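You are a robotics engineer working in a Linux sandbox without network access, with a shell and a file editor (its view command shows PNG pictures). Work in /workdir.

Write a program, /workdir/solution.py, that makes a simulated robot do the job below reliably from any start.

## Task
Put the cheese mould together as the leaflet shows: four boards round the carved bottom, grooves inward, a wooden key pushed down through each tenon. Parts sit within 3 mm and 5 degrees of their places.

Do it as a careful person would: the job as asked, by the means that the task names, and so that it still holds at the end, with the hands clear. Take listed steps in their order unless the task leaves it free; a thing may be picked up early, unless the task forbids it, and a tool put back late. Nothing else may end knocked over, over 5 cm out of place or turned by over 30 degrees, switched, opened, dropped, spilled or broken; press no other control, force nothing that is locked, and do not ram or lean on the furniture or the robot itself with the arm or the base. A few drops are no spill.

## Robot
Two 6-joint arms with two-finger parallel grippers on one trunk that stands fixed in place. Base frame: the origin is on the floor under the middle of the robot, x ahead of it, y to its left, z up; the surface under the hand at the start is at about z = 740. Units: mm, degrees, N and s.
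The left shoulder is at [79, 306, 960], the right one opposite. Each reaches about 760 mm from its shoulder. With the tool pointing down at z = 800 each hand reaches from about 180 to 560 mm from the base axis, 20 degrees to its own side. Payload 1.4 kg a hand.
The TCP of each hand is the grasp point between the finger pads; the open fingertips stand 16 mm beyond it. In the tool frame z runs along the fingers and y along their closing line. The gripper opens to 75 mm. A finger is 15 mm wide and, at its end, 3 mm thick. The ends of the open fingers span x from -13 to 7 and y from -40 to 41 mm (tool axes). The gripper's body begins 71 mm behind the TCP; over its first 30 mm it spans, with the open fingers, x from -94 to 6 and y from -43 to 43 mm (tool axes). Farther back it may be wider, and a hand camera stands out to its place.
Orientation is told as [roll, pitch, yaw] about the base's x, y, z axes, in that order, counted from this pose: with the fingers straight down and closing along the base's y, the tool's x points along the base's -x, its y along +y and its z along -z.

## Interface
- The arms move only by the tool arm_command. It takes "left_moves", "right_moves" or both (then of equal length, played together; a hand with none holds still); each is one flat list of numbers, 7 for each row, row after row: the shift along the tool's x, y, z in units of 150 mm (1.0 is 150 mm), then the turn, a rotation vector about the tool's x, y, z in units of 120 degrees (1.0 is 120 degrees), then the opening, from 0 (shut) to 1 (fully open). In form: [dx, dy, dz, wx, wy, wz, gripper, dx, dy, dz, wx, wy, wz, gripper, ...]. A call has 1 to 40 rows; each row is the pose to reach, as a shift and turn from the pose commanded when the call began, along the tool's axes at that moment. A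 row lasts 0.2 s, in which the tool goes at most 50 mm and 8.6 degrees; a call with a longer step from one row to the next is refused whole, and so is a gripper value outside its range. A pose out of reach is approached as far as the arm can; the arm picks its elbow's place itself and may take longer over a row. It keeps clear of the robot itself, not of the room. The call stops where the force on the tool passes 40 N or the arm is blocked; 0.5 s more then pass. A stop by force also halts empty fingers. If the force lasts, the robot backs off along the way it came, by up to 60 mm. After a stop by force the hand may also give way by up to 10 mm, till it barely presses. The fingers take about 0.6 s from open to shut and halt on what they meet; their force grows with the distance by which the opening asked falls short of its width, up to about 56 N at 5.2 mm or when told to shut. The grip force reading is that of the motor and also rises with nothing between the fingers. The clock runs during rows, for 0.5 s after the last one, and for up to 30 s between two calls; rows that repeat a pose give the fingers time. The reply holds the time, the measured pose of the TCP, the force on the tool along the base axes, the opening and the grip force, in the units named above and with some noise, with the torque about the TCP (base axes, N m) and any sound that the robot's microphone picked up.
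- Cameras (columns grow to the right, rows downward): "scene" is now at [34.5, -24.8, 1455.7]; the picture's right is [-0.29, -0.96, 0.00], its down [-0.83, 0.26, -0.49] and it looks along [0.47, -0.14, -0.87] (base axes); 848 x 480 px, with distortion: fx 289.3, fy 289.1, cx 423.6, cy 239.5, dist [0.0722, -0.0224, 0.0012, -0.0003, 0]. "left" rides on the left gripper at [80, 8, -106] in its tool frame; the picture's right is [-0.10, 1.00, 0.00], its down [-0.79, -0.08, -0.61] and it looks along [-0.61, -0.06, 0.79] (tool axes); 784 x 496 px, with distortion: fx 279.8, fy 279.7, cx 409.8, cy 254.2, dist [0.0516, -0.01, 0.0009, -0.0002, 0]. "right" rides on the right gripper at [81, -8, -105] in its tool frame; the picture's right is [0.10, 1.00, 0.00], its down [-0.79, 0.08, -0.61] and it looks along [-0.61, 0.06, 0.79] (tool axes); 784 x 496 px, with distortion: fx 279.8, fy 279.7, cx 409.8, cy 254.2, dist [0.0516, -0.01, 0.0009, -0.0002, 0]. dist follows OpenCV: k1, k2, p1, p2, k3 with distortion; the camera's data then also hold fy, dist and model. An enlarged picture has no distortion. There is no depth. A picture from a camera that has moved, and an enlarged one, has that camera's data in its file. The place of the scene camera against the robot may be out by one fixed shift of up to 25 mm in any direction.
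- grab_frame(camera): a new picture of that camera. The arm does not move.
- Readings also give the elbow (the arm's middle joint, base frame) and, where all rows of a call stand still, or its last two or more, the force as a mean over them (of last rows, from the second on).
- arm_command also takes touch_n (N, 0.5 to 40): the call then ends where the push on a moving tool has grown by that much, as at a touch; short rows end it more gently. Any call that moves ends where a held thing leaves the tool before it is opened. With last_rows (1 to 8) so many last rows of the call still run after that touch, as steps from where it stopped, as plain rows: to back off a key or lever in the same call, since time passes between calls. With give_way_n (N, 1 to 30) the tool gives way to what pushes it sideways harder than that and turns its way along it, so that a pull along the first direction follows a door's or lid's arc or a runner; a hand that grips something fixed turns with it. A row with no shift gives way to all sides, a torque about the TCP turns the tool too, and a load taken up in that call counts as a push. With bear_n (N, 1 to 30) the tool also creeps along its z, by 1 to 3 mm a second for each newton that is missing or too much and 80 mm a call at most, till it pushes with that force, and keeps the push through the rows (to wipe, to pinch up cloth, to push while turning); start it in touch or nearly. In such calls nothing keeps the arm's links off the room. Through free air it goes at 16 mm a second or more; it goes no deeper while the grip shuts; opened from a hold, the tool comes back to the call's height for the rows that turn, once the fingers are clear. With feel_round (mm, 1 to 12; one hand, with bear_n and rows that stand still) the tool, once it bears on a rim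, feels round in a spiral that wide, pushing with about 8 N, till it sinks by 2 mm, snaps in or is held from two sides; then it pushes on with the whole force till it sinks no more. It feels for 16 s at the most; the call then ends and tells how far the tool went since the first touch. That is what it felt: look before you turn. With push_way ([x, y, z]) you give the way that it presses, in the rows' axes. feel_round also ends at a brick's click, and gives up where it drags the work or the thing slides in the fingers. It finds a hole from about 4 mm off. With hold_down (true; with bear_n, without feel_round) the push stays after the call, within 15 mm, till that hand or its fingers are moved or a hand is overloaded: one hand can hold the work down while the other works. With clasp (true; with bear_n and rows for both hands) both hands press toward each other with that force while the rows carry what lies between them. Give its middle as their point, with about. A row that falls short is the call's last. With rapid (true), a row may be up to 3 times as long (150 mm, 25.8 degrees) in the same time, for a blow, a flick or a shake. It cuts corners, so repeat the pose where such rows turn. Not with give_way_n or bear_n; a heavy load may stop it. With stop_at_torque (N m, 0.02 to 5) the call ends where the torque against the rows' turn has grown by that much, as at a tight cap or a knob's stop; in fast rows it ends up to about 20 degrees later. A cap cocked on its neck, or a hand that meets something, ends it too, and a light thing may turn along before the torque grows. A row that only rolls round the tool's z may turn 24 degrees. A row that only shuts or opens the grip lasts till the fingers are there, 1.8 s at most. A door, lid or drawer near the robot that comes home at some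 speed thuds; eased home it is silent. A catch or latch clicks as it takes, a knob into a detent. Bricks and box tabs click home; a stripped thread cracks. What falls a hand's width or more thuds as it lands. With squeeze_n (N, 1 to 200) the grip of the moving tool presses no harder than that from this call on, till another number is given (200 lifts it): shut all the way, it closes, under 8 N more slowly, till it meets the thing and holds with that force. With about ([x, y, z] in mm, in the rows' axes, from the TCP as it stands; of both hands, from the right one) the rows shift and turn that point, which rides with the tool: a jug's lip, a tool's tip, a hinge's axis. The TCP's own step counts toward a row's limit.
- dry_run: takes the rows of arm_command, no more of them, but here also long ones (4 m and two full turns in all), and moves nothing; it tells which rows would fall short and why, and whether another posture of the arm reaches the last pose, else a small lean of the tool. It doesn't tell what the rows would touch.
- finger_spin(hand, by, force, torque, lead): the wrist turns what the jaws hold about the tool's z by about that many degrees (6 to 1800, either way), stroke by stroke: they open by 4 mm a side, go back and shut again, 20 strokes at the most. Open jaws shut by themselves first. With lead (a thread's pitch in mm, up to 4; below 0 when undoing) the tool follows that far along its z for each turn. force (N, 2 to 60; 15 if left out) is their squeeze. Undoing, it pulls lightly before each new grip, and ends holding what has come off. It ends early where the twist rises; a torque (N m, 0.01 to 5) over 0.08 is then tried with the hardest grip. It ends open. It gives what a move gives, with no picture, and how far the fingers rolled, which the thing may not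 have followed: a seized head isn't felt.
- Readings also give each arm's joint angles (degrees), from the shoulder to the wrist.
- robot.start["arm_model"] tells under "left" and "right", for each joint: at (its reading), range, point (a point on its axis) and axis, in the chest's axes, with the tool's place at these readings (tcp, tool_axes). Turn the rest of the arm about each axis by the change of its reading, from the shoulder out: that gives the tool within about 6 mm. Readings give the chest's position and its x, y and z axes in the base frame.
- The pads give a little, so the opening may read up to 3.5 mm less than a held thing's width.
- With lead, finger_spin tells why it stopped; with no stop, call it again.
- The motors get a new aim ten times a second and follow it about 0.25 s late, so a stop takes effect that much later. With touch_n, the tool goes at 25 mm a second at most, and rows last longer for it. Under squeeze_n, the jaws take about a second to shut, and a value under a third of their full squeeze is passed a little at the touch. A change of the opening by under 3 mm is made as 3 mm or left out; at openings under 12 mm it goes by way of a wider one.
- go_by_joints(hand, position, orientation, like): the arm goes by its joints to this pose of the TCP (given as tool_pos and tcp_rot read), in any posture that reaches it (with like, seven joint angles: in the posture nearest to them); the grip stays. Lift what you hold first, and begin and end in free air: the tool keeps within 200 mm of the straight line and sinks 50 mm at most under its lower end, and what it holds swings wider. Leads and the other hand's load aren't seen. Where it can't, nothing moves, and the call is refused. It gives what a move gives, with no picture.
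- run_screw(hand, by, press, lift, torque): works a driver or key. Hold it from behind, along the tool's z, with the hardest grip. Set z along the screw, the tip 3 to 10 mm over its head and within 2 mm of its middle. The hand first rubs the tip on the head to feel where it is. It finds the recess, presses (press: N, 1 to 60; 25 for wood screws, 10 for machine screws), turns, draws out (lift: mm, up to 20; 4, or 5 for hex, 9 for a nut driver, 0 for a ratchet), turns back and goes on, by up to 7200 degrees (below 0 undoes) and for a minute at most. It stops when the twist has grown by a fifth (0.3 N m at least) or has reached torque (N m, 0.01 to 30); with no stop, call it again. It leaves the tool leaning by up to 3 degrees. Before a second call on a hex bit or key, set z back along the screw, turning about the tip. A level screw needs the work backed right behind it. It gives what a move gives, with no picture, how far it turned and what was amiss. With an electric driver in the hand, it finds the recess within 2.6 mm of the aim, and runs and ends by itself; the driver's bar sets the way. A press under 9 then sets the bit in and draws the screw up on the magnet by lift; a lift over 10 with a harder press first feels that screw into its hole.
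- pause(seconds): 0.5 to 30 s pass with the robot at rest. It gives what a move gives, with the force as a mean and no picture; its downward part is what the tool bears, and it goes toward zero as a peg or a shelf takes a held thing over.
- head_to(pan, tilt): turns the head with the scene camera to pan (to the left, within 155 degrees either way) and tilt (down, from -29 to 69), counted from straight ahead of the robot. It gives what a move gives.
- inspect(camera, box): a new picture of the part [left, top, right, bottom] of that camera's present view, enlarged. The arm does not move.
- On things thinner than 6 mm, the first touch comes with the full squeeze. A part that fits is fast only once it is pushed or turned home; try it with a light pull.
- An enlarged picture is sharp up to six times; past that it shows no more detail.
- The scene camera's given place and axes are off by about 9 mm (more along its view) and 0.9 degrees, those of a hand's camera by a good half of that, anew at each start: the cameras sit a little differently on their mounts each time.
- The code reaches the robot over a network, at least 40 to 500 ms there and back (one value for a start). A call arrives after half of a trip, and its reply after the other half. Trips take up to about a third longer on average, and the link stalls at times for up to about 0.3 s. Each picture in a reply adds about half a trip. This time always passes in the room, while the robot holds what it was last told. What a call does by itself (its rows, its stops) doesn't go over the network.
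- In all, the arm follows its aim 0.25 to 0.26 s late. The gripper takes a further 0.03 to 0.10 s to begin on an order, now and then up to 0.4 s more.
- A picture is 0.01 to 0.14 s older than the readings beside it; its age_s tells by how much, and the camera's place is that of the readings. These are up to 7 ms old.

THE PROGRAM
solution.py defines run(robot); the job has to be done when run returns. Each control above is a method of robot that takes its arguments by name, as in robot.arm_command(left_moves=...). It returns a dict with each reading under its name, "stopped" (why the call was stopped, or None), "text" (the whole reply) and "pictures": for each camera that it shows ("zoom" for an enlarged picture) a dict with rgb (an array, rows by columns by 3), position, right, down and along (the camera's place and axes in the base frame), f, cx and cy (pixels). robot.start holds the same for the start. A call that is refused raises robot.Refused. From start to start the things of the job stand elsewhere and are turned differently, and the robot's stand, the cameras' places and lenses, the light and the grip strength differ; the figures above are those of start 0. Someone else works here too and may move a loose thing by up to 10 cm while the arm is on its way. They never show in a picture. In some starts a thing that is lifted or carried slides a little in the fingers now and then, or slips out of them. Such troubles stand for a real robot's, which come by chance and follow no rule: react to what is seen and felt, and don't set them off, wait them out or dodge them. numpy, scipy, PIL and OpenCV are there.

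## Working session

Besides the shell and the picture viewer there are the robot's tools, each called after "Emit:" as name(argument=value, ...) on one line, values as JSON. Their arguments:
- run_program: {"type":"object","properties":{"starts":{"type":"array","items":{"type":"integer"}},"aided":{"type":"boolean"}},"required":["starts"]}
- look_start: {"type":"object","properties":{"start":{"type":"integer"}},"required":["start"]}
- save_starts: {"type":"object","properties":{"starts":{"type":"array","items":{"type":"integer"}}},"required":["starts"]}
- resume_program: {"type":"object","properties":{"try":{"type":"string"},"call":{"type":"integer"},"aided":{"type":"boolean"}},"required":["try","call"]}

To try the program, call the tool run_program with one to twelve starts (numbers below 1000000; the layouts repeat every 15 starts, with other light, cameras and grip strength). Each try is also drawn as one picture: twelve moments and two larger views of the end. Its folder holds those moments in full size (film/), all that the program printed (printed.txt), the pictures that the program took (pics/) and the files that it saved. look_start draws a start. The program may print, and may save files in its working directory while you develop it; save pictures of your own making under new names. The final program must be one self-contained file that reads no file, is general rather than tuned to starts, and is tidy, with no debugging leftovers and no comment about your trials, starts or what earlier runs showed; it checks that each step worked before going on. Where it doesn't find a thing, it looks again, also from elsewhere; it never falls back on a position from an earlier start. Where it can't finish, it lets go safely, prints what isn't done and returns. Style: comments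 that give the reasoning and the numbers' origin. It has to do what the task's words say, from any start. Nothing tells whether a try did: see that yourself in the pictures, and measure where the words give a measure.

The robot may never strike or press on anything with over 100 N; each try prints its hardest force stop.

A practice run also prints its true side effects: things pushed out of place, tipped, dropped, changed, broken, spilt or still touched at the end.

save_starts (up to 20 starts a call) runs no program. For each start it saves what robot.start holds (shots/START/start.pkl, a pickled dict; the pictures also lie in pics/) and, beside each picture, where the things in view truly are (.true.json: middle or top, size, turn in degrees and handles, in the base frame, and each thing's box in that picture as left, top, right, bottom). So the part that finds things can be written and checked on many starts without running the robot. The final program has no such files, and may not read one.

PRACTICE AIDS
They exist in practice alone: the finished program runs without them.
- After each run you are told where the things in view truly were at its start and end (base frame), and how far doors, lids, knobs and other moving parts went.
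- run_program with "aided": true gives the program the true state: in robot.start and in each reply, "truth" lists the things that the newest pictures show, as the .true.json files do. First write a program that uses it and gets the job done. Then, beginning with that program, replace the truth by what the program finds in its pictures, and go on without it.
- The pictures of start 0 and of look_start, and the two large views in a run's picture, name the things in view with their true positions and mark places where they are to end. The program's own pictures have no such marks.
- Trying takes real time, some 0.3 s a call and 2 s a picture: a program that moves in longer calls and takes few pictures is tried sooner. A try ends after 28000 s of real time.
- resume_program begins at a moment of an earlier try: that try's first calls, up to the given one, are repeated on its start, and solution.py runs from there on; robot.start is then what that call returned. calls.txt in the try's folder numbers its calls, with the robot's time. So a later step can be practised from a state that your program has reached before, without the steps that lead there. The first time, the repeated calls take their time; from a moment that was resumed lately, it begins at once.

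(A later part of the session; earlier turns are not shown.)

```bash
cd /workdir; cat src/55_mould.py src/60_finding.py
```

```text
# ---------------------------------------------------------------- the mould
# It is built where both arms reach it with their fingers straight down: the tenon boards near and
# far, the mortise boards left and right.

SEAT_TURNS = {"tenon": (90, -90), "mortise": (0, 180)}
# How far from its seat (x, y, z and angle) a part has begun to go in, and how far it counts as home.
# The latter is the job's 3 mm and 5 degrees, less the pictures' error; a tenon board may still
# slide along its groove, as the mortise boards will centre it. A key's height is seen only to 2 mm,
# but nothing can hold it up by less than 12.
ENTERED = {"tenon": (25, 7, 8, 8), "mortise": (8, 46, 8, 8), "key": (4, 4, KEY_NECK, 20)}
AT_HOME = {"tenon": (6, 2.2, 2.2, 3), "mortise": (2.5, 2.2, 2.2, 3), "key": (2, 2, 3.5, 4)}


def mould_frame(world):
    """The bottom's pose, with that one of its four like ways round which faces the robot."""
    pose = world.pose(world.known("bottom")[0])
    return pose @ turn("z", wrap(yaw_of(pose), 90) - yaw_of(pose))


def board_places(frame, kind):
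    return [frame @ turn("z", angle) @ shift(y=-SEAT) for angle in SEAT_TURNS[kind]]


class Seat:
    """A place for a part, given in the frame of the part that bears it."""

    def __init__(self, world, kind, base, place):
        self.world, self.kind, self.base, self.place = world, kind, base, place

    def pose(self, part=None):
        """A key may be either way round; the way nearer to the part's own is taken."""
        pose = self.world.pose(self.base) @ self.place
        flipped = part and self.kind == "key" and pose[:3, 0] @ self.world.pose(part)[:3, 0] < 0
        return pose @ turn("z", 180) if flipped else pose

    def offset(self, part):
        """The part's shift from the seat along the seat's axes, and its angle to it."""
        twist = to_twist(inv(self.pose(part)) @ self.world.pose(part))
        turned = twist[3:5] if self.base.kind == "holder" else twist[3:]  # a holder's holes are round
        return np.r_[twist[:3], np.degrees(np.linalg.norm(turned))]

    def has(self, part, limits=ENTERED):
        return np.all(abs(self.offset(part)) < limits[self.kind])

    def sitter(self, limits=ENTERED):
        return next((part for part in self.world.known(self.kind) if not part.hand and self.has(part, limits)), None)

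    def is_done(self):
        part = self.sitter(AT_HOME)
        return bool(part) and (part.snug or self.kind != "mortise")


def seats(world, kind):
    """The mould's seats for a kind of part, as far as what bears them is there."""
    if kind == "key":  # its head's shoulders rest on the tenon
        return [Seat(world, kind, board, shift(x, 0, TENON_Z[1] - KEY_NECK) @ turn("z", 90))
                for board in in_mould(world, "tenon") for x in both(np.mean(KEY_HOLE_X))]
    return [Seat(world, kind, bottom, inv(world.pose(bottom)) @ place)
            for bottom in world.known("bottom") for place in board_places(mould_frame(world), kind)]


def holder_seats(world):
    return [Seat(world, "key", holder, shift(x, 0, KEY_IN_HOLDER) @ turn("z", 90))
            for holder in world.known("holder") for x in both(HOLDER_HOLE)]


def in_mould(world, *kinds):
    return [seat.sitter() for kind in kinds for seat in seats(world, kind) if seat.sitter()]


def undone(world):
    """What the job still lacks, in words."""
    lacks = {kind: KINDS.count(kind) - sum(bool(seat.sitter(AT_HOME)) for seat in seats(world, kind)) for kind in AT_HOME}
    return [f"{count} of the {kind}{'s' if kind == 'key' else ' boards'}" for kind, count in lacks.items() if count]


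# ---------------------------------------------------------------- finding the parts

CELL = 3.0
GRID_X, GRID_Y = np.arange(190, BACK - 10, CELL), np.arange(-700, 700, CELL)
UPRIGHT = np.eye(4)
# The ways in which each kind comes to rest on the table, from its own frame to a frame on the table.
FLAT_BOARD = shift(0, BOARD_TOP / 2, BOARD_FACE) @ turn("x", 90)
FLAT_KEY = shift(0, KEY_TOP / 2, KEY_FACE) @ turn("x", 90)
RESTS = {"bottom": [UPRIGHT], "mortise": [UPRIGHT, FLAT_BOARD], "tenon": [UPRIGHT, FLAT_BOARD], "holder": [UPRIGHT], "key": [FLAT_KEY]}


def lying(kind):
    """A board or key flat on either face."""
    return [RESTS[kind][-1] @ turn("z", way) for way in (0, 180)]


def rest_of(part):
    """The way in which a part rests, or would if the hand that holds it pointed down."""
    up = part.anchor[2, :3] * (-1 if part.hand else 1)
    return max([UPRIGHT, *lying(part.kind)], key=lambda rest: rest[2, :3] @ up)


def is_flat(part):
    return rest_of(part)[2, 2] < 0.5


def likeness(world, picture, colour):
    """For each pixel, the chance that it has this colour. What other wood hides, or a part already
    found, may be anything."""
    tints = tint(cv2.GaussianBlur(picture.rgb, (0, 0), 0.8)) - table_tint(world, picture)
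    odds = np.array([np.exp(-0.5 * np.minimum(unlikeness(tints, np.array(n)), 40)) for n in range(ANY)])
    chance = (odds[colour] + 0.35 * (odds[PINE:GREY].sum(0) - odds[colour])) / (odds.sum(0) + 1e-3)
    eye = world.camera(picture.camera)[0]
    hidden = np.zeros(chance.shape, np.uint8)
    for part in world.known():
        for low, high in part.shape.boxes:
            pixels = picture.project(eye, carry(world.pose(part), box(*zip(low, high))))[0]
            cv2.fillConvexPoly(hidden, cv2.convexHull(pixels.round().astype(np.int32)), 1)
    return np.where(hidden, 0.3, chance).astype(np.float32)


def likely_poses(world, picture, kind):
    """Groups of like poses at which a kind of part may rest, best first. Its colour must fill its cross-sections at
    three heights, and must not go on round it at all of them."""
    shape, eye = SHAPES[kind], world.camera(picture.camera)[0]
    chance = likeness(world, picture, shape.colour)
    ground = np.stack(np.meshgrid(GRID_X, GRID_Y, [TABLE], indexing="ij"), -1)[:, :, 0]
    span = np.arange(-36, 37) * CELL
    patch = np.stack(np.meshgrid(span, span, [0], indexing="ij"), -1).reshape(-1, 3)
    found = []
    for rest in RESTS[kind]:
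        low, high = np.percentile(carry(rest, shape.corners)[:, 2], (0, 100))
        heights = low + (high - low) * np.array([0.08, 0.63, 0.94])
        places = [picture.project(eye, ground + (0, 0, z))[0] for z in heights]
        layers = [np.where(picture.inside(pixels), picture.sample(pixels, chance), np.float32(0.3)) for pixels in places]
        yaws = np.arange(0, {"bottom": 90, "key": 360}.get(kind, 180), 5)
        scores = []
        for yaw in yaws:
            cuts = [shape.holds(carry(inv(turn("z", yaw) @ rest), patch + (0, 0, z))).reshape(len(span), -1) for z in heights]
            core = np.all(cuts, 0).astype(np.uint8)
            rim = cv2.dilate(core, np.ones((7, 7))) - cv2.dilate(core, np.ones((3, 3)))
            filled = [cv2.filter2D(layer, -1, cut / cut.sum()) for layer, cut in zip(layers, cuts)]
            scores.append(np.mean(filled, 0) - 0.7 * cv2.filter2D(np.min(layers, 0), -1, rim / rim.sum()))
        best, turned = np.max(scores, 0), np.argmax(scores, 0)
        for i, j in np.argwhere((best == cv2.dilate(best, np.ones((11, 11)))) & (best > 0.35)):
            # A flat board's outline hardly tells which edge is its top, or which face is up.
            alike = [turn("z", way) @ face for way in (0, 180) for face in lying(kind)] if rest is FLAT_BOARD else [rest]
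            found.append((best[i, j], on_table(GRID_X[i], GRID_Y[j], yaws[turned[i, j]]) @ alike))
    return [poses for _, poses in sorted(found, key=lambda entry: -entry[0])]


def try_poses(rig, part, guesses, camera):
    """Looks closely at each guess (like poses, their spread, and what they are relative to) and keeps the best fit."""
    world = rig.world
    before, best = world.save(), None
    least = 0.5  # parts not yet found may hide some of the outline
    for poses, size, jacobian in guesses:
        picture = rig.take_picture(camera, carry(poses[0], part.shape.corners), 25)
        for pose in poses:
            world.put_by(part, pose, size, jacobian)
            part.star = 0.0
            share = world_from(world, picture, within=14.0)[part] or 0
            if share > least and apart(pose, world.pose(part))[0] < 45:
                least, best = share, world.save()
            world.restore(before)
        if least > 0.8:
            break
    world.restore(best or before)
    return best is not None


def fitted_places(world, kind):
    """Guesses for a part that the others may half hide: a key in a hole, the bottom between two
    tenon boards, a board in a mould that has been begun."""
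    if kind == "key":
        holes = [seat for seat in holder_seats(world) + seats(world, kind) if not seat.sitter()]
        return [([seat.pose()], spread(0.7, (2, 2, 12)), world.part(seat.base)[1]) for seat in holes]
    if kind == "bottom":
        return [([world.pose(a) @ shift(y=SEAT)], flat_spread(UPRIGHT, 4, 2), world.part(a)[1])
                for a, b in itertools.combinations(world.known("tenon"), 2) if apart(world.pose(a), world.pose(b))[0] < 2 * SEAT + 15]
    begun = kind in SEAT_TURNS and in_mould(world, *SEAT_TURNS)
    return [([seat.pose()], flat_spread(UPRIGHT, 8, 3), world.part(seat.base)[1]) for seat in seats(world, kind) if not seat.sitter()] if begun else []


def find_missing(rig, picture):
    world = rig.world

    def vacant(pose, kind):
        middle = carry(pose, [SHAPES[kind].middle])
        return not any(part.shape.holds(carry(inv(world.pose(part)), middle), 1)[0] for part in world.known())

    for kind in RESTS:
        for part in [part for part in world.parts if part.kind == kind and part.anchor is None]:
            if try_poses(rig, part, fitted_places(world, kind), picture.camera):
                continue
            groups = [poses for poses in likely_poses(world, picture, kind) if vacant(poses[0], kind)][:4]
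            unrelated = np.zeros((6, len(world.state)))
            try_poses(rig, part, [(poses, flat_spread(poses[0], 40, 10), unrelated) for poses in groups], picture.camera)
```

```bash
cd /workdir; cat src/70_planning.py
```

```text
# ---------------------------------------------------------------- planning

HOVER = 905.0       # the tool's height on its way: a carried board then clears the seated keys by 30 mm
LEEWAY = 4.0        # degrees kept from the joints' limits, for the arm's errors and for corrections
SITE_X = 350.0      # nearer, a hand's camera would meet the trunk; farther, the far seat is out of reach
BOARD_GRIP = 46.0   # height of the grasp on a board; the fingertips stay 10 mm above the bottom's face
FINGERTIP = np.array([7.5, 0, 14.6])  # in the tool's frame
KEY_GRIP = 60.0     # on a key; the fingertips stay 5 mm above the boards when it is seated


def dots(shape, spacing):
    """Points all over the outside of a shape's solids."""
    points = []
    for solid in shape.solids:
        for a, b, c in solid[ConvexHull(solid).simplices]:
            count = int(max(np.linalg.norm([b - a, c - a, c - b], axis=1)) / spacing) + 1
            points += [a + ((b - a) * i + (c - a) * j) / count for i in range(count + 1) for j in range(count + 1 - i)]
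    return np.array(points)[np.unique(np.round(np.array(points) * 2 / spacing), axis=0, return_index=True)[1]]


FINGER_DOTS = {sign: dots(shape, 8) for sign, shape in FINGERS.items()}
BODY_DOTS = np.vstack([dots(PALM, 30), dots(CAMERA_MOUNT, 25)])
PART_DOTS = {kind: dots(shape, 16) for kind, shape in SHAPES.items()}


def hand_dots(pose, opening):
    return carry(pose, np.vstack([FINGER_DOTS[sign] + (0, sign * opening / 2, 0) for sign in (1, -1)] + [BODY_DOTS]))


def obstacles(world, without=()):
    return [(part.shape, world.pose(part)) for part in world.known() if not part.hand and part not in without]


def gap(points, things):
    """The least distance from points to any of the things, up to 60 mm."""
    points, least = np.reshape(points, (-1, 3)), 60.0
    for shape, pose in things:
        local = carry(inv(pose), points)
        local = local[np.linalg.norm(local - shape.middle, axis=1) < shape.radius + least]
        outside = np.maximum(np.maximum(shape.boxes[:, :1] - local, local - shape.boxes[:, 1:]), 0)
        least = np.linalg.norm(outside, axis=2).min(initial=least)
    return least


def hand_gap(poses, opening, things):
    points = hand_dots(np.array(poses), opening)
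    lowest = points[..., -len(BODY_DOTS):, 2].min()  # the fingertips may touch the table
    return min(gap(points, things + [(TRUNK, np.eye(4))]), lowest - TABLE, BACK - points[..., 0].max())


def spare_angle(world, hand, poses):
    """The leeway at true poses. The arm's own errors count: a pose must be in reach as the arm reads it."""
    return leeway(hand, poses, np.degrees(world.state[world.slots[hand, "zeros"]]))


def reaches(world, hand, poses, spare=LEEWAY):
    """Whether the hand can be at these poses and go straight up from them, clear of the boards."""
    above = shift(z=np.clip(HOVER - poses[..., 2, 3], 0, 50)) @ poses
    return np.minimum(spare_angle(world, hand, poses), spare_angle(world, hand, above)) > spare


def overhead(world, hand, pose):
    """A pose raised to the height of travel, and drawn towards the shoulder as far as reach requires."""
    inward = arm_base(hand)[:2] - pose[:2, 3]
    options = shift(*np.outer(inward / np.linalg.norm(inward), np.arange(0, 81, 8)), max(HOVER - pose[2, 3], 0)) @ pose
    return options[np.argmax(np.minimum(spare_angle(world, hand, options), LEEWAY))]


@dataclass
class Grasp:
    hand: str
    hold: np.ndarray     # the tool in the part's frame, once it is gripped
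    take: np.ndarray     # the same as the fingers begin to close; closing rocks or turns the part into the hold
    opening: float
    cost: float

    def approach(self, pose):
        """The tool's pose at a part, and the one from which it moves straight in."""
        return pose @ self.take, pose @ self.take @ shift(z=-50)


def width_held(part):
    closing = abs(part.anchor[1, :3]).argmax()
    return ((8.0, 2 * KEY_FACE) if part.kind == "key" else (2 * BOARD_END, 2 * BOARD_FACE, BOARD_TOP))[closing]


def wide_open(part):
    """The opening that lets a held part go."""
    return min(width_held(part) + (13 if part.kind == "key" else 20), FULL_OPENING)


def board_holds(kind, for_seating):
    """Holds on a board's top edge, and their costs. For seating, the tool stands nearly upright
    and a little towards its camera, which then sees the board's near end from straight above."""
    alongs = {"tenon": (5, -20, 30, 48, -45), "mortise": (26, 0, -30, 50, -55, 75, -75)}[kind][:1 if for_seating else None]
    pitches = (0, 12) if for_seating else (0, 12, 24, 36, -12, -24)
    return [(turn("z", way) @ shift(-along, 0, BOARD_GRIP) @ turn("y", -pitch) @ DOWN, abs(pitch) / 12 + abs(along) / 30)
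            for way in (0, 180) for along in alongs for pitch in pitches]


def board_grasps(kind, for_seating):
    """A board too far away for an upright tool is taken with the fingers leaning across it: it
    rocks onto the pads as they close, about a line below the grasp."""
    grasps = []
    for (hold, cost), lean, hand in itertools.product(board_holds(kind, for_seating), (0, 7, -7, 14, -14, 21, -21, 28, -28), HANDS):
        take = shift(z=25) @ turn("x", lean) @ shift(z=-25) @ hold
        needed = 2 * BOARD_FACE + 2 * (BOARD_TOP - 25) * abs(np.sin(np.radians(lean)))
        grasps += [Grasp(hand, hold, take, needed + spare, cost + (lean / 9) ** 2 + (spare < 15)) for spare in (20, 11)]
    return grasps


def key_grasps():
    """A key is held by its broad faces. It is loose in the holder's round hole, so it can be taken
    a little askew."""
    return [Grasp(hand, hold, turn("z", twist) @ shift(z=KEY_NECK) @ turn("x", lean) @ shift(z=-KEY_NECK) @ hold, 30,
                  abs(pitch) / 8 + abs(lean) / 4 + abs(twist) / 12)
            for hand, way, pitch in itertools.product(HANDS, (0, 180), (0, 10, 20))
            for hold in [turn("z", way) @ shift(z=KEY_GRIP) @ turn("y", -pitch) @ DOWN]
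            for lean, twist in itertools.product((0, 4, -4, 8, -8), (0, 12, -12))]


def flat_grasps(kind):
    """A part that lies flat is taken across its width, with the fingertips all but on the table: a
    key by its shank, a board off its middle, so that there is room for the other hand."""
    spots = [shift(y=16) @ turn("z", way) @ shift(-7, 0, 0.5) for way in both(90)] if kind == "key" else \
            [turn("z", way) @ shift(38, 0, 2.5) for way in (0, 180)]
    return [Grasp(hand, hold, hold, 24 if kind == "key" else FULL_OPENING, abs(pitch) / 12)
            for hand, rest, spot, pitch in itertools.product(HANDS, lying(kind), spots, (0, 12, 24, 36, -12))
            for hold in [inv(rest) @ spot @ turn("y", -pitch) @ DOWN @ shift(*-FINGERTIP)]]


def meeting(world, kind, grasp):
    """Where a part that is held flat can be passed to the other hand, which takes it as if it stood:
    its pose in the air and that hand's grasp, or None. Each hand leans halfway, to its own side."""
    x, y, yaw, tilt = [axis.ravel() for axis in np.meshgrid((400, 440, 480), (-60, 0, 60), np.arange(0, 360, 10), (35, 45, 55, -35, -45, -55))]
    poses = shift(x, y, HOVER + 20) @ turn("z", yaw) @ turn("x", tilt)
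    pointing = (poses @ grasp.hold)[:, :3, 2]
    poses = poses[(pointing[:, 2] < -0.3) & (pointing[:, 1] * SIDE[grasp.hand] < -0.4)]
    spot, opening = (shift(z=KEY_GRIP), 30) if kind == "key" else (shift(-20, 0, BOARD_GRIP), 40)
    best = 2 * LEEWAY, None
    for hold in turn("z", np.array([0, 180])) @ spot @ DOWN:
        second = Grasp(OTHER[grasp.hand], hold, hold, opening, 0)
        spare = np.min([spare_angle(world, each.hand, poses @ each.hold @ shift(z=-back))
                        for each in (grasp, second) for back in (0, 80)], 0)
        if spare.max() > best[0] and gap(hand_dots(hold, opening), hand_bodies(grasp.hold, grasp.opening, FINGERS)) > 10:
            best = spare.max(), (poses[spare.argmax()], second)
    return best[1]


def workable(world, part, pose, grasps, things=None, most=1):
    """The cheapest of the grasps that reach a part at this pose and keep clear of the others."""
    things = obstacles(world, [part]) if things is None else things
    found = []
    for hand in HANDS:
        own = [grasp for grasp in grasps if grasp.hand == hand]
        tools = pose @ np.array([grasp.take for grasp in own]).reshape(-1, 4, 4)
        found += itertools.compress(own, reaches(world, hand, tools))
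    rated = []
    for grasp in sorted(found, key=lambda grasp: grasp.cost):
        if len(rated) >= most and grasp.cost > rated[most - 1].cost:
            break
        room = hand_gap(grasp.approach(pose), grasp.opening, things)
        if room > 2:
            rated = sorted(rated + [replace(grasp, cost=grasp.cost + max(12 - room, 0) / 2)], key=lambda g: g.cost)
    return rated[:most]


def seating_poses(kind, seat):
    """Where a part must be able to go to be seated: the seat, and where its way in begins."""
    start = {"tenon": shift(y=-25), "mortise": shift(y=-60), "key": shift(z=45)}[kind]
    return np.array([seat, seat @ start])


def seating_grasps(world, kind, seat):
    """Those that can bring a part of this kind into the seat."""
    grasps = key_grasps() if kind == "key" else board_grasps(kind, for_seating=True)
    if kind == "mortise":  # it takes the hand on its own side, as the other has to watch from across the mould
        grasps = [grasp for grasp in grasps if SIDE[grasp.hand] * seat[1, 1] < 0]
    ways = [seat @ turn("z", way) for way in ((0, 180) if kind == "key" else (0,))]
    verdicts = {}
    for grasp in grasps:
        if (grasp.hand, grasp.hold.tobytes()) not in verdicts:
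            tools = [seating_poses(kind, way) @ grasp.hold for way in ways]
            verdicts[grasp.hand, grasp.hold.tobytes()] = any(
                reaches(world, grasp.hand, poses).all() and hand_gap(poses, 30, []) > 8 for poses in tools)
    return [grasp for grasp in grasps if verdicts[grasp.hand, grasp.hold.tobytes()] and grasp.cost < 7]


def next_errand(world, kind):
    """The part to seat next, its seat, and the grasp that takes it there (None if there is none).
    A part that has begun to go in comes first. The others are shared out among the seats at the
    least cost; a hand should keep to its own side, so as to carry nothing over the mould."""
    open_seats = [seat for seat in seats(world, kind) if not seat.is_done()]
    if not open_seats:
        return None
    begun = [seat for seat in open_seats if seat.sitter()][:1]
    parts = [seat.sitter() for seat in begun] or [part for part in world.known(kind) if part not in in_mould(world, kind)]
    if not parts:
        raise Trouble(f"a {kind} is missing")
    options = {}
    for seat in begun or open_seats:
        aside = (seat.pose() - mould_frame(world))[1, 3]
        wanted = [replace(grasp, cost=grasp.cost + 2 * (SIDE[grasp.hand] * aside < -40))
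                  for grasp in seating_grasps(world, kind, seat.pose())]
        for part in parts:
            options[part, seat] = next(iter(workable(world, part, world.pose(part), wanted)), None)

    def cost(pair):
        return options[pair].cost if options[pair] else 15

    pairs = min((list(zip(parts, order)) for order in itertools.permutations(begun or open_seats)), key=lambda pairs: sum(map(cost, pairs)))
    part, seat = min(pairs, key=cost)
    return part, seat, options[part, seat]


def route(world, hand, goal, opening):
    """Poses to travel by. Where the direct way would swing something into the trunk or the things
    at the back, or run a joint to its end, the hand first draws to the middle of its reach and
    does its turning there."""
    start, load, things = world.pose(hand), world.held(hand), obstacles(world)

    def drawn_in(pose, upright):
        outward = pose[:2, 3] - arm_base(hand)[:2]
        x, y = arm_base(hand)[:2] + outward * 380 / np.linalg.norm(outward)
        level = tool(x, y, HOVER + 25, heading_of(pose))
        return level if upright else shift(*level[:3, 3] - pose[:3, 3]) @ pose

    def room(stops):
        poses = np.vstack([sweep(hand, a, b, paces(14)) for a, b in itertools.pairwise([start, *stops])])
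        least = min(hand_gap(poses, opening, things), 15 + 30 * (spare_angle(world, hand, poses[:-1]).min() - 1.5))
        if load:
            points = carry(poses @ load.anchor, PART_DOTS[load.kind][::3])
            least = min(least, gap(points, things + [(TRUNK, np.eye(4))]), BACK + 5 - points[..., 0].max())
        return min(least, 15)

    options = [[goal]] + [[drawn_in(pose, upright) for pose in poses] + [goal]
                          for poses in ([start], [goal], [start, goal]) for upright in (False, True)]
    return next((stops for stops in options if room(stops) == 15), None) or max(options, key=room)


def keep_clear(frame):
    """The ground that building the mould takes: the mortise boards come from beyond the tenons' tips."""
    return Shape(ANY, [box(both(BOARD_END + 8), both(BOARD_END + 58), (0, BOARD_TOP))]), frame


def drag_way(start, *stops):
    """The bottom's poses on its way by these points; it keeps its turn."""
    corners = [start] + [on_table(*stop, yaw_of(start)) for stop in stops]
    return [pose for a, b in itertools.pairwise(corners) for pose in line(a, b, 12)]


def choose_site(world):
    """The site and the bottom's way there. The holders stay where they are; the fewer boards
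    have to be moved, the better."""
    start, fixed = mould_frame(world), obstacles(world, world.known("bottom", "tenon", "mortise"))
    boards = [carry(world.pose(board), PART_DOTS[board.kind]) for board in world.known("tenon", "mortise")]
    fixed_dots = np.vstack([carry(world.pose(part), PART_DOTS[part.kind]) for part in world.known("holder", "key")])
    options = []
    for y, via in itertools.product((0, 15, -15, 30, -30, 45, -45, 60, -60, 80, -80), ([], [(start[0, 3], 0)], [(SITE_X, start[1, 3])])):
        site, way = on_table(SITE_X, y, 0), drag_way(start, *via, (SITE_X, y))
        taken = [keep_clear(site)] + [(SHAPES["bottom"], pose) for pose in way]
        crowding = max(10 - gap(fixed_dots, taken[:1]), 0) + max(15 - gap(carry(np.array(way), PART_DOTS["bottom"]), fixed), 0)
        moves = sum(gap(points, taken) < 12 for points in boards)
        options.append((2 * crowding + moves + (y / 35) ** 2 + 0.7 * bool(via), site, way))
    return min(options, key=lambda option: option[0])[1:]


def drag_hold(world, way):
    """The hand that can follow the bottom's way for longest, and its poses, pressing on the middle."""
    things, options = obstacles(world, world.known("bottom")), []
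    # A tool that leans far is rolled, or its camera would come too low to see the bottom's face.
    slants = [(pitch, 0) for pitch in (0, 12, 24, 36)] + list(itertools.product((42, 50), both(75)))
    for hand, heading, (pitch, roll) in itertools.product(HANDS, range(-90, 91, 15), slants):
        axes = turn("z", heading) @ turn("y", -pitch) @ turn("z", roll) @ DOWN
        poses = shift(*np.array(way)[:, :2, 3].T, TABLE + PLATE_Z[1]) @ axes @ shift(*-FINGERTIP)
        reached = np.argmin(np.r_[reaches(world, hand, poses, 8), False])
        options += [(len(way) - steps + pitch / 12 + abs(heading) / 200, hand, poses[:steps]) for steps in {reached, min(reached, 9)}]
    for _, hand, poses in sorted(options, key=lambda option: option[0]):
        if len(poses) >= min(len(way), 4) and hand_gap(poses[::2], 0, things) > 10:
            return hand, poses
    raise Trouble("no way to move the bottom")


def spin_hold(world, site):
    """A hand and its poses that turn the bottom towards the site's turn. Pushed from the side near
    one corner, it turns about the opposite corner of its foot; that edge is chosen which also takes
    it nearest to the site."""
    frame, things, options = mould_frame(world), obstacles(world, world.known("bottom")), []
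    angle = np.clip(-yaw_of(frame), -25, 25)
    for edge, hand, heading in itertools.product((0, 90, 180, 270), HANDS, (0, 180)):
        pivot = frame @ turn("z", edge) @ shift(-45 * np.sign(angle), 45)
        motion = pivot @ turn("z", np.linspace(0, angle, 8)) @ inv(pivot)
        touch = frame @ turn("z", edge) @ shift(48 * np.sign(angle), -PLATE_EDGE - 3, 24)
        poses = np.vstack([[touch @ shift(y=-14)], motion @ touch]) @ turn("z", heading) @ DOWN
        if reaches(world, hand, poses, 8).all() and hand_gap(poses, 0, things) > 8:
            options.append((apart(motion[-1] @ frame, site)[0] + 20 * np.ptp([poses[0, 1, 1], 1]), hand, poses))
    if not options:
        raise Trouble("no way to turn the bottom")
    return min(options, key=lambda option: option[0])[1:]


def cheapest(world, places, grasps):
    """For each place, what each grasp costs there, as far as reach alone tells."""
    return np.array([np.where(reaches(world, grasp.hand, places @ grasp.take), grasp.cost, np.inf) for grasp in grasps]
                    + [np.full(len(places), np.inf)])


def parking(world, part, reserved, wanted):
    """A grasp, and a free place to put a part, from where the wanted grasps can take it. Each
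    of their lists stands for one seat; the more of them are served, the better."""
    things, pose = obstacles(world, [part]), world.pose(part)
    if part.hand:
        takes = [Grasp(part.hand, inv(part.anchor), inv(part.anchor), wide_open(part), 0)]
    else:
        general = flat_grasps(part.kind) if is_flat(part) else board_grasps(part.kind, for_seating=False)
        across = (pose @ general[0].hold)[:2, 1]
        takes = [grasp for hand in HANDS for way in (1, -1) for grasp in workable(
            world, part, pose, [grasp for grasp in general if grasp.hand == hand and (pose @ grasp.hold)[:2, 1] @ across * way > 0], things, most=10)]
    x, y, yaw = [axis.ravel() for axis in np.meshgrid(np.arange(260, 590, 30), np.arange(-510, 511, 30), np.arange(0, 360, 15))]
    places = on_table(x, y, yaw) @ rest_of(part)
    corners = carry(places, part.shape.corners)
    aside = corners[..., 1] - np.mean([world.pose(holder)[1, 3] for holder in world.known("holder")])  # from the table's middle
    places = places[(corners[..., 0].min(1) > 215) & (corners[..., 0].max(1) < 650) & (abs(aside).max(1) < 520)]
    setting = cheapest(world, places, [replace(grasp, take=grasp.hold) for grasp in takes])
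    places, setting = places[setting.min(0) < np.inf], setting[:, setting.min(0) < np.inf]
    cost = setting.min(0) + np.linalg.norm(places[:, :2, 3] - pose[:2, 3], axis=1) / 200
    for grasps in filter(None, wanted):
        # A place that serves no wanted grasp is still a gain if it is nearer to the hand that is wanted.
        away = np.min([np.linalg.norm(places[:, :2, 3] - arm_base(grasp.hand)[:2], axis=1) for grasp in grasps], 0)
        direct = cheapest(world, places, [grasp for grasp in grasps if grasp.cost < 3.5]).min(0)
        cost += np.minimum(direct, 6 + np.maximum(away, 400) / 25) / len(wanted)
    best = None
    for n in np.argsort(cost):
        if best and cost[n] > best[0]:
            break
        room = gap(carry(places[n], PART_DOTS[part.kind][::3]), things + reserved)
        total, grasp = cost[n] + max(45 - room, 0) / 6, takes[setting[:, n].argmin()]
        if room > 15 and (not best or total < best[0]) and hand_gap([places[n] @ grasp.hold], grasp.opening, things) > 8:
            best = total, grasp, places[n]
    if not best:
        raise Trouble(f"no way to move a {part.kind}")
    return best[1:]
```

```bash
cd /workdir; cat src/80_handling.py src/85_seating.py
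```

```text
# ---------------------------------------------------------------- handling

def rise(rig, hand):
    """Straight up till the fingers are clear of the boards, then on to the height of travel."""
    if (low := TABLE + BOARD_TOP + 22 - rig.world.pose(hand)[2, 3]) > 5:
        rig.push(hand, (0, 0, low))
    if rig.world.pose(hand)[2, 3] < HOVER - 10:
        rig.push(hand, (overhead(rig.world, hand, rig.world.pose(hand)) - rig.world.pose(hand))[:3, 3])


def go_to(rig, hand, goal, opening=None):
    """Up, and over to a pose at the height of travel."""
    rise(rig, hand)
    load = rig.world.held(hand)
    for stop in route(rig.world, hand, goal, 20 if load else opening or rig.opening[hand]):
        rig.travel(hand, stop, opening)
    if load:
        rig.world.loosen(load, in_fingers(load, 1.5))
        check_grip(rig, load)


def rest(rig, hand):
    if apart(rig.world.pose(hand), rest_pose(hand))[0] > 70:
        go_to(rig, hand, rest_pose(hand))


def go_over(rig, hand, pose, opening=None):
    """Brings a hand above a pose, with the other out of its way. Before it goes down, the scene
    camera checks that nothing has been moved meanwhile. The arm itself may be what spoils that
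    view, so a part is not doubted twice at one place."""
    world = rig.world
    rest(rig, OTHER[hand])
    go_to(rig, hand, overhead(world, hand, pose), opening)
    for part in rig.look("scene", [part for part in world.known("bottom", "tenon", "mortise") if not part.hand]):
        if apart(part.doubted, world.pose(part))[0] > 5 and rig.look("scene", [part], margin=25):
            part.doubted = world.pose(part)
            raise Trouble(f"a {part.kind} seems to have been moved")


def settle(rig, hand, goal, within):
    """Moves until the readings, as corrected, are at the goal."""
    for _ in range(3):
        if max(apart(rig.world.pose(hand), goal)) < within:
            break
        rig.move(hand, goal)


def is_gripped(world, part):
    return -4.5 < world.width[part.hand] - width_held(part) < 2.5  # the pads give by up to 3.5 mm


def check_grip(rig, part):
    if not is_gripped(rig.world, part):
        raise Trouble(f"the {part.kind} is not in the fingers")


def close_on(rig, part, grasp):
    """Moves in on a part, looking at it on the way, and grips it."""
    world, hand = rig.world, grasp.hand
    rig.see(hand, [part], margin=40)
    settle(rig, hand, grasp.approach(world.pose(part))[1], 4)
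    rig.see(hand, [part], margin=20)
    settle(rig, hand, world.pose(part) @ grasp.take @ shift(z=-36), 2.5)
    settle(rig, hand, world.pose(part) @ grasp.take, 2.5)
    rig.see(hand, [part], margin=20)
    settle(rig, hand, world.pose(part) @ grasp.take, 2.5)
    rig.grip(hand, 0)
    # Closing lays the part flat on the pads; along them it stays where it was.
    astray = to_twist(inv(world.pose(hand)) @ world.pose(part) @ grasp.take) * (1, 0, 1, 0, 1, 0)
    world.put(part, from_twist(astray) @ inv(grasp.hold), spread(0.3, 0.3), hand)
    world.loosen(part, in_fingers(part, 1.8))
    part.snug = False
    check_grip(rig, part)


def take(rig, part, grasp):
    go_over(rig, grasp.hand, grasp.approach(rig.world.pose(part))[1], grasp.opening)
    close_on(rig, part, grasp)


def lift(rig, part):
    rig.push(part.hand, (0, 0, 45), step=12)
    check_grip(rig, part)
    rig.see(part.hand, [part], margin=20)


def withdraw(rig, hand, opening):
    """Opens the fingers and draws them straight back. What the arm is pushing with is taken back
    first, or the hand would spring aside, and a finger would drag the part along."""
    strain = (rig.aim[hand] - rig.world.read[hand])[:3, 3]
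    if np.linalg.norm(strain) > 5.5:
        rig.push(hand, strain * (4.5 / np.linalg.norm(strain) - 1))
    rig.grip(hand, opening)
    rig.play(hand, line(rig.aim[hand], rig.aim[hand] @ shift(z=-50), 15))


def release(rig, part):
    """Lets go of a part that stands on the table or in a hole."""
    world, hand, opening, rest = rig.world, part.hand, wide_open(part), rest_of(part)
    pose, jacobian = world.part(part)
    if part.kind == "key" and not is_flat(part):
        world.put_by(part, pose, spread(1.5, 3), jacobian)
    else:
        ground = pose @ inv(rest)
        world.put_by(part, on_table(*ground[:2, 3], yaw_of(ground)) @ rest, flat_spread(rest, 1.5, 1), jacobian)
    withdraw(rig, hand, opening)
    rig.see(hand, [part], margin=30)


def bring(rig, part, pose, step=20.0):
    rig.move(part.hand, pose @ inv(part.anchor), step)


def set_down(rig, part, place):
    go_over(rig, part.hand, place @ inv(part.anchor))
    for height in (50, 8, -2):
        rig.look(part.hand, [part], margin=50)
        check_grip(rig, part)
        bring(rig, part, shift(z=height) @ place, 20 if height > 0 else 4)
    release(rig, part)


def park(rig, part, reserved, wanted):
    grasp, place = parking(rig.world, part, reserved, wanted)
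    if not part.hand:
        take(rig, part, grasp)
        lift(rig, part)
    set_down(rig, part, place)


def hand_over(rig, part, pose, grasp):
    """The part is held out at this pose, and the other hand takes it with this grasp."""
    world, giver, hold, opening = rig.world, part.hand, part.anchor, wide_open(part)
    go_to(rig, giver, pose @ inv(hold))
    rig.see(giver, [part], margin=20)
    go_to(rig, grasp.hand, world.pose(part) @ grasp.take @ shift(z=-80), grasp.opening)
    try:
        close_on(rig, part, grasp)
    except Trouble:
        world.put(part, hold, spread(2, 2), giver)
        withdraw(rig, grasp.hand, grasp.opening)
        raise
    withdraw(rig, giver, opening)
    rig.see(grasp.hand, [part], margin=20)


PRESS = 12.0  # the arm gives by about 2.5 mm a newton, so this presses with about 5 N


def drag(rig, way):
    """The bottom is too wide to grip. The shut fingers press on its middle and slide it along."""
    world, bottom = rig.world, rig.world.known("bottom")[0]
    hand, poses = drag_hold(world, [world.pose(bottom), *way])
    go_over(rig, hand, poses[0], 0)
    rig.see(hand, [bottom], margin=30)
    settle(rig, hand, shift(z=12) @ poses[0], 4)
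    rig.see(hand, [bottom])
    rig.move(hand, shift(z=-PRESS) @ poses[0], step=6)
    # The hand trails its aim by 2 cm, so the end is aimed at more than once.
    for stretch in [poses[first:first + 6] for first in range(1, len(poses), 6)] + [poses[-1:]] * 3:
        before, lag = world.pose(hand), rig.lag(hand)
        if len(stretch) == 1 and np.linalg.norm((before - stretch[0])[:2, 3]) < 6:
            break
        level = shift(z=before[2, 3] - poses[0, 2, 3])
        rig.play(hand, [world.to_reading(hand, pose) @ lag for pose in line(before, level @ stretch[0], 12) + list(level @ stretch[1:])])
        moved = carry(world.pose(hand), [FINGERTIP]) - carry(before, [FINGERTIP])
        world.put_by(bottom, shift(*moved[0, :2]) @ world.pose(bottom), flat_spread(UPRIGHT, 6, 6), world.hand(hand)[1])
        rig.see(hand, [bottom], margin=50)
        if np.linalg.norm(carry(inv(world.pose(bottom)) @ world.pose(hand), [FINGERTIP])[0, :2]) > 25:
            break  # the fingertips are skidding, and had better be set on anew
    # The lag is taken back first, or the fingertips would skid as they lift.
    rig.play(hand, line(rig.aim[hand], shift(z=4) @ world.read[hand], 6))
    rig.push(hand, (0, 0, 50))
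    world.loosen(bottom, flat_spread(UPRIGHT, 2, 2))
    rig.see(hand, [bottom], margin=25)


def spin(rig, site):
    world, bottom = rig.world, rig.world.known("bottom")[0]
    hand, poses = spin_hold(world, site)
    go_over(rig, hand, poses[0], 0)
    rig.see(hand, [bottom], margin=30)
    settle(rig, hand, shift(z=25) @ poses[0], 4)
    rig.see(hand, [bottom], margin=30)
    settle(rig, hand, poses[0], 3)
    lag = rig.lag(hand)
    rig.play(hand, [world.to_reading(hand, pose) @ lag for pose in line(poses[0], poses[1], 7) + list(poses[2:])])
    world.put_by(bottom, poses[-1] @ inv(poses[1]) @ world.pose(bottom), flat_spread(UPRIGHT, 6, 6), world.hand(hand)[1])
    rig.move(hand, poses[-1] @ inv(poses[1]) @ poses[0])
    rise(rig, hand)
    rig.see(hand, [bottom], margin=60)


# ---------------------------------------------------------------- seating the parts
# A move ends nearly as far off, by chance, as the joints have play. So each joint is tried, looked
# at, and tried again; a miss only nudges the loose parts along by a few millimetres.

TENON_DEPTH = BOARD_END - SHOULDER  # how deep a tenon is in its mortise when the shoulder is met


class Feed:
    """Moves a held part, always with the same last few millimetres. The joints' friction is then
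    the same each time, and the lag that it causes is learnt from move to move."""

    def __init__(self, rig, part, back):
        self.rig, self.part, self.back = rig, part, shift(*back)
        self.lag, self.gains = rig.lag(part.hand), itertools.chain((1, 0.7, 0.5), itertools.repeat(0.35))

    def reading(self, pose):
        return self.rig.world.to_reading(self.part.hand, pose @ inv(self.part.anchor))

    def to(self, pose, slack=np.inf):
        """A move that ends too high by more than the slack was held up, and teaches nothing."""
        rig, hand, goal = self.rig, self.part.hand, self.reading(pose)
        aim = goal @ self.lag
        rig.play(hand, line(rig.aim[hand], self.back @ aim, 6, 2) + line(self.back @ aim, aim, 2))
        check_grip(rig, self.part)
        if (rig.world.read[hand] - goal)[2, 3] < slack:
            self.lag = self.lag @ from_twist(to_twist(inv(rig.world.read[hand]) @ goal) * next(self.gains))


def jostle(world, mm):
    """Whatever is in the mould may have been moved by a touch."""
    for part in world.known("bottom", "tenon", "mortise", "key"):
        if not part.hand and np.linalg.norm((world.pose(part) - mould_frame(world))[:2, 3]) < 125:
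            world.loosen(part, flat_spread(UPRIGHT, mm, mm / 2))


def lower(rig, board, pose, view):
    """Brings a board down to the table at a pose that is worked out anew after each look."""
    for height in (48, 10, 1.5):
        view()
        bring(rig, board, shift(z=height) @ pose(), 20 if height > 5 else 4)


def seat_tenon_board(rig, board, seat):
    """Sets the board down beside the bottom and slides its groove over the bottom's edge, until
    the bottom, and the other board if that is there, begin to give way."""
    world = rig.world
    boards = [board] + in_mould(world, "tenon")

    def view():
        rig.see(board.hand, [seat.base, *boards])

    def out(part):
        return np.linalg.norm((world.pose(part) - mould_frame(world))[:2, 3]) - SEAT

    if not seat.has(board):
        go_over(rig, board.hand, seat.pose() @ shift(y=-24) @ inv(board.anchor))
        lower(rig, board, lambda: seat.pose() @ shift(y=-24), view)
    feed = Feed(rig, board, -7 * seat.pose()[:3, 1])
    for attempt, goal in enumerate([-15, -7] + [2.5] * 6):
        view()
        trace_step("tenon", np.round([out(part) for part in boards], 1), inv(seat.pose()) @ world.pose(board))
        if max(map(out, boards)) < 0.5 and abs(seat.offset(board)[0]) < 3.5:
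            return release(rig, board)
        feed.to(seat.pose() @ shift(0, goal, -0.2 * attempt))  # a board that is too high would push the bottom away
        jostle(world, 1.5 if goal > 0 else 0.1)
    raise Trouble("a tenon board would not go over the bottom's edge")


def tenon_tips(world, pose):
    """The middles of the two tenons' tips that point at a mortise board at this pose."""
    tips = [carry(world.pose(board), [(end * BOARD_END, 0, np.mean(TENON_Z)) for end in (1, -1)]) for board in world.known("tenon")]
    return np.array([pair[np.linalg.norm(pair - pose[:3, 3], axis=1).argmin()] for pair in tips])


def tenon_depths(world, pose):
    """How deep the two tenons are in a mortise board at this pose."""
    return BOARD_FACE - carry(inv(pose), tenon_tips(world, pose))[:, 1]


def push_home(rig, board, view):
    """The keys need the mortise boards home to within a millimetre, which the pictures barely tell.
    So the board is pushed on until the whole mould gives way."""
    world = rig.world
    others = in_mould(world, "tenon", "mortise")
    ahead, before = world.pose(board)[:3, 1], [world.pose(other)[:3, 3] for other in others]
    for _ in range(6):
        rig.push(board.hand, 3 * ahead, 2)
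        jostle(world, 2.0)
        view()
        moved = [(world.pose(other)[:3, 3] - start) @ ahead for other, start in zip(others, before)]
        trace_step("home", np.round(moved, 1), np.eye(4), [tenon_depths(world, world.pose(o)).round(1) for o in [board] + in_mould(world, "mortise")])
        if min(moved, default=0) > 1.2:
            break
    board.snug = True
    release(rig, board)


def seat_mortise_board(rig, board, seat):
    """The tenons have under a millimetre of play in the mortises and no chamfer at their sides.
    So the board comes a little askew and takes them one at a time; the first then follows it
    sideways to where the second fits. The fingers hide one tenon from the hand's own camera, so the
    other hand watches from across the mould."""
    world, hand, tenons = rig.world, board.hand, rig.world.known("tenon")
    lead = 8.0
    ends = np.sign(carry(inv(seat.pose()), tenon_tips(world, seat.pose()))[:, 0])
    mortises = np.array([(end * np.mean(MORTISE_X), BOARD_FACE, np.mean(MORTISE_Z)) for end in ends])

    def aim(depths, shares):
        """The board's pose with the tips so deep in it, centred on them by these shares."""
        tips = tenon_tips(world, seat.pose())
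        yaw = np.degrees(np.arctan2(*(ends @ tips)[1::-1]) + np.arcsin(ends @ depths / (2 * SEAT)))
        offsets = carry(turn("z", yaw), mortises - np.outer(depths, (0, 1, 0)))
        return shift(z=-0.2) @ on_table(*np.average(tips - offsets, 0, shares)[:2], yaw)

    def view():
        points = np.vstack([carry(world.pose(board), board.shape.corners), carry(seat.pose(), box(both(80), (40,), (50,)))])
        for camera in (OTHER[hand], hand):
            rig.see(camera, [board, *tenons], points, 15)

    first = np.arange(2) == np.argmax(tenon_depths(world, seat.pose()))
    if not seat.has(board):
        go_over(rig, hand, aim(-22 - lead * ~first, first) @ inv(board.anchor))
    lookout = tool(*(seat.pose() @ (0, 200, 0, 1))[:2], HOVER, yaw_of(seat.pose()) - 90) @ turn("y", -10)
    go_to(rig, OTHER[hand], lookout, FULL_OPENING)
    if not seat.has(board):
        lower(rig, board, lambda: aim(-22 - lead * ~first, first), view)
    feed, goals = Feed(rig, board, -7 * seat.pose()[:3, 1]), itertools.chain((-14, -7, -2.5), itertools.repeat(2.7))
    for _ in range(30):
        view()
        depths = tenon_depths(world, world.pose(board))
        trace_step("mortise", depths.round(1), inv(seat.pose()) @ world.pose(board), (carry(inv(world.pose(board)), tenon_tips(world, seat.pose()))[:, 0] - mortises[:, 0]).round(1))
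        inside, goal = depths > 1.2, next(goals)
        if depths.min() > TENON_DEPTH - 3.5:
            return push_home(rig, board, view)
        if inside.all():
            feed.to(aim(np.full(2, min(depths.min() + 13, TENON_DEPTH + 1)), (1, 1)))
        elif inside.any():
            feed.to(aim(goal + lead * inside, ~inside))
        else:
            # Misses push a tenon back; then the other one goes first.
            first = np.arange(2) == np.argmax(tenon_depths(world, seat.pose()) + 5 * first)
            feed.to(aim(goal - lead * ~first, first))
        jostle(world, 2.0 if goal > 0 else 0.2)
    raise Trouble("a mortise board would not go over the tenons")


def seat_key(rig, key, seat):
    """The key is pointed across its width, but not across its thickness, and it passes the mortise
    board with a millimetre to spare. Where its tip or its head catches, it is lifted and tried again."""
    world, hand = rig.world, key.hand
    rim = KEY_NECK  # its height over the seat when its tip is level with the hole's rim
    outward = world.pose(seat.base)[:3, 0] * np.sign(seat.place[0, 3])
    # Heights one after another, how far it keeps off the mortise board, and by how much it may stay too high.
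    steps = [(rim + 16, 1.0, np.inf), (rim + 5, 1.0, 4.5), (rim + 2.5, 0, 4.5), (rim - 4.5, 0, 2.5), (15, 1.2, 6), (-5, 1.2, 8.5)]

    def over(height, shy=0.0):
        return shift(*shy * outward) @ seat.pose(key) @ shift(z=height)

    def view():
        points = np.vstack([over(rim)[:3, 3], carry(world.pose(key), [(0, 0, 0), (0, 0, 45)])])
        rig.see(hand, [key, seat.base], points, 35)

    step, catches = 4 * (seat.has(key) and seat.offset(key)[2] < rim - 3), 0
    if not step:
        # Of its two ways round, that one is taken which leaves the hand's camera on the robot's side.
        ways = [seat.pose() @ turn("z", way) @ inv(key.anchor) for way in (0, 180)]
        go_over(rig, hand, max(ways, key=lambda way: leeway(hand, way, 0)))
        for height in (rim + 45, rim + 28):
            view()
            bring(rig, key, over(height, 1.0))
    view()
    # It comes down a little slantwise along the mortise board, so that all joints are kept moving.
    feed = Feed(rig, key, over(0)[:3, :3] @ (2.5, 0, 10))
    while catches < 7:
        goal, shy, slack = steps[step]
        pose = over(goal, shy * min(1 + catches / 2, 2.5))
        if step < 4:
            feed.to(pose, slack if goal > rim else -np.inf)
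        else:
            rig.play(hand, line(rig.aim[hand], feed.reading(pose) @ feed.lag, 4))
        if goal < rim or seat.offset(key)[2] > goal + slack:
            world.loosen(key, in_fingers(key, 0.5))
            jostle(world, 0.5)
        view()
        trace_step("key", step, inv(over(0)) @ world.pose(key), "out %.1f" % ((world.pose(key) - over(0))[:3, 3] @ outward))
        if seat.offset(key)[2] > goal + slack:
            rig.push(hand, (0, 0, (world.read[hand] - rig.aim[hand])[2, 3] + 7), 4)
            step, catches = step - 1, catches + 1
        elif (step := step + 1) == len(steps):
            return release(rig, key)
    # The mortise board may stand over the hole.
    min(world.known("mortise"), key=lambda board: apart(world.pose(board), over(0))[0]).snug = False
    raise Trouble("a key would not go into its hole")


SEATING = {"tenon": seat_tenon_board, "mortise": seat_mortise_board, "key": seat_key}
```

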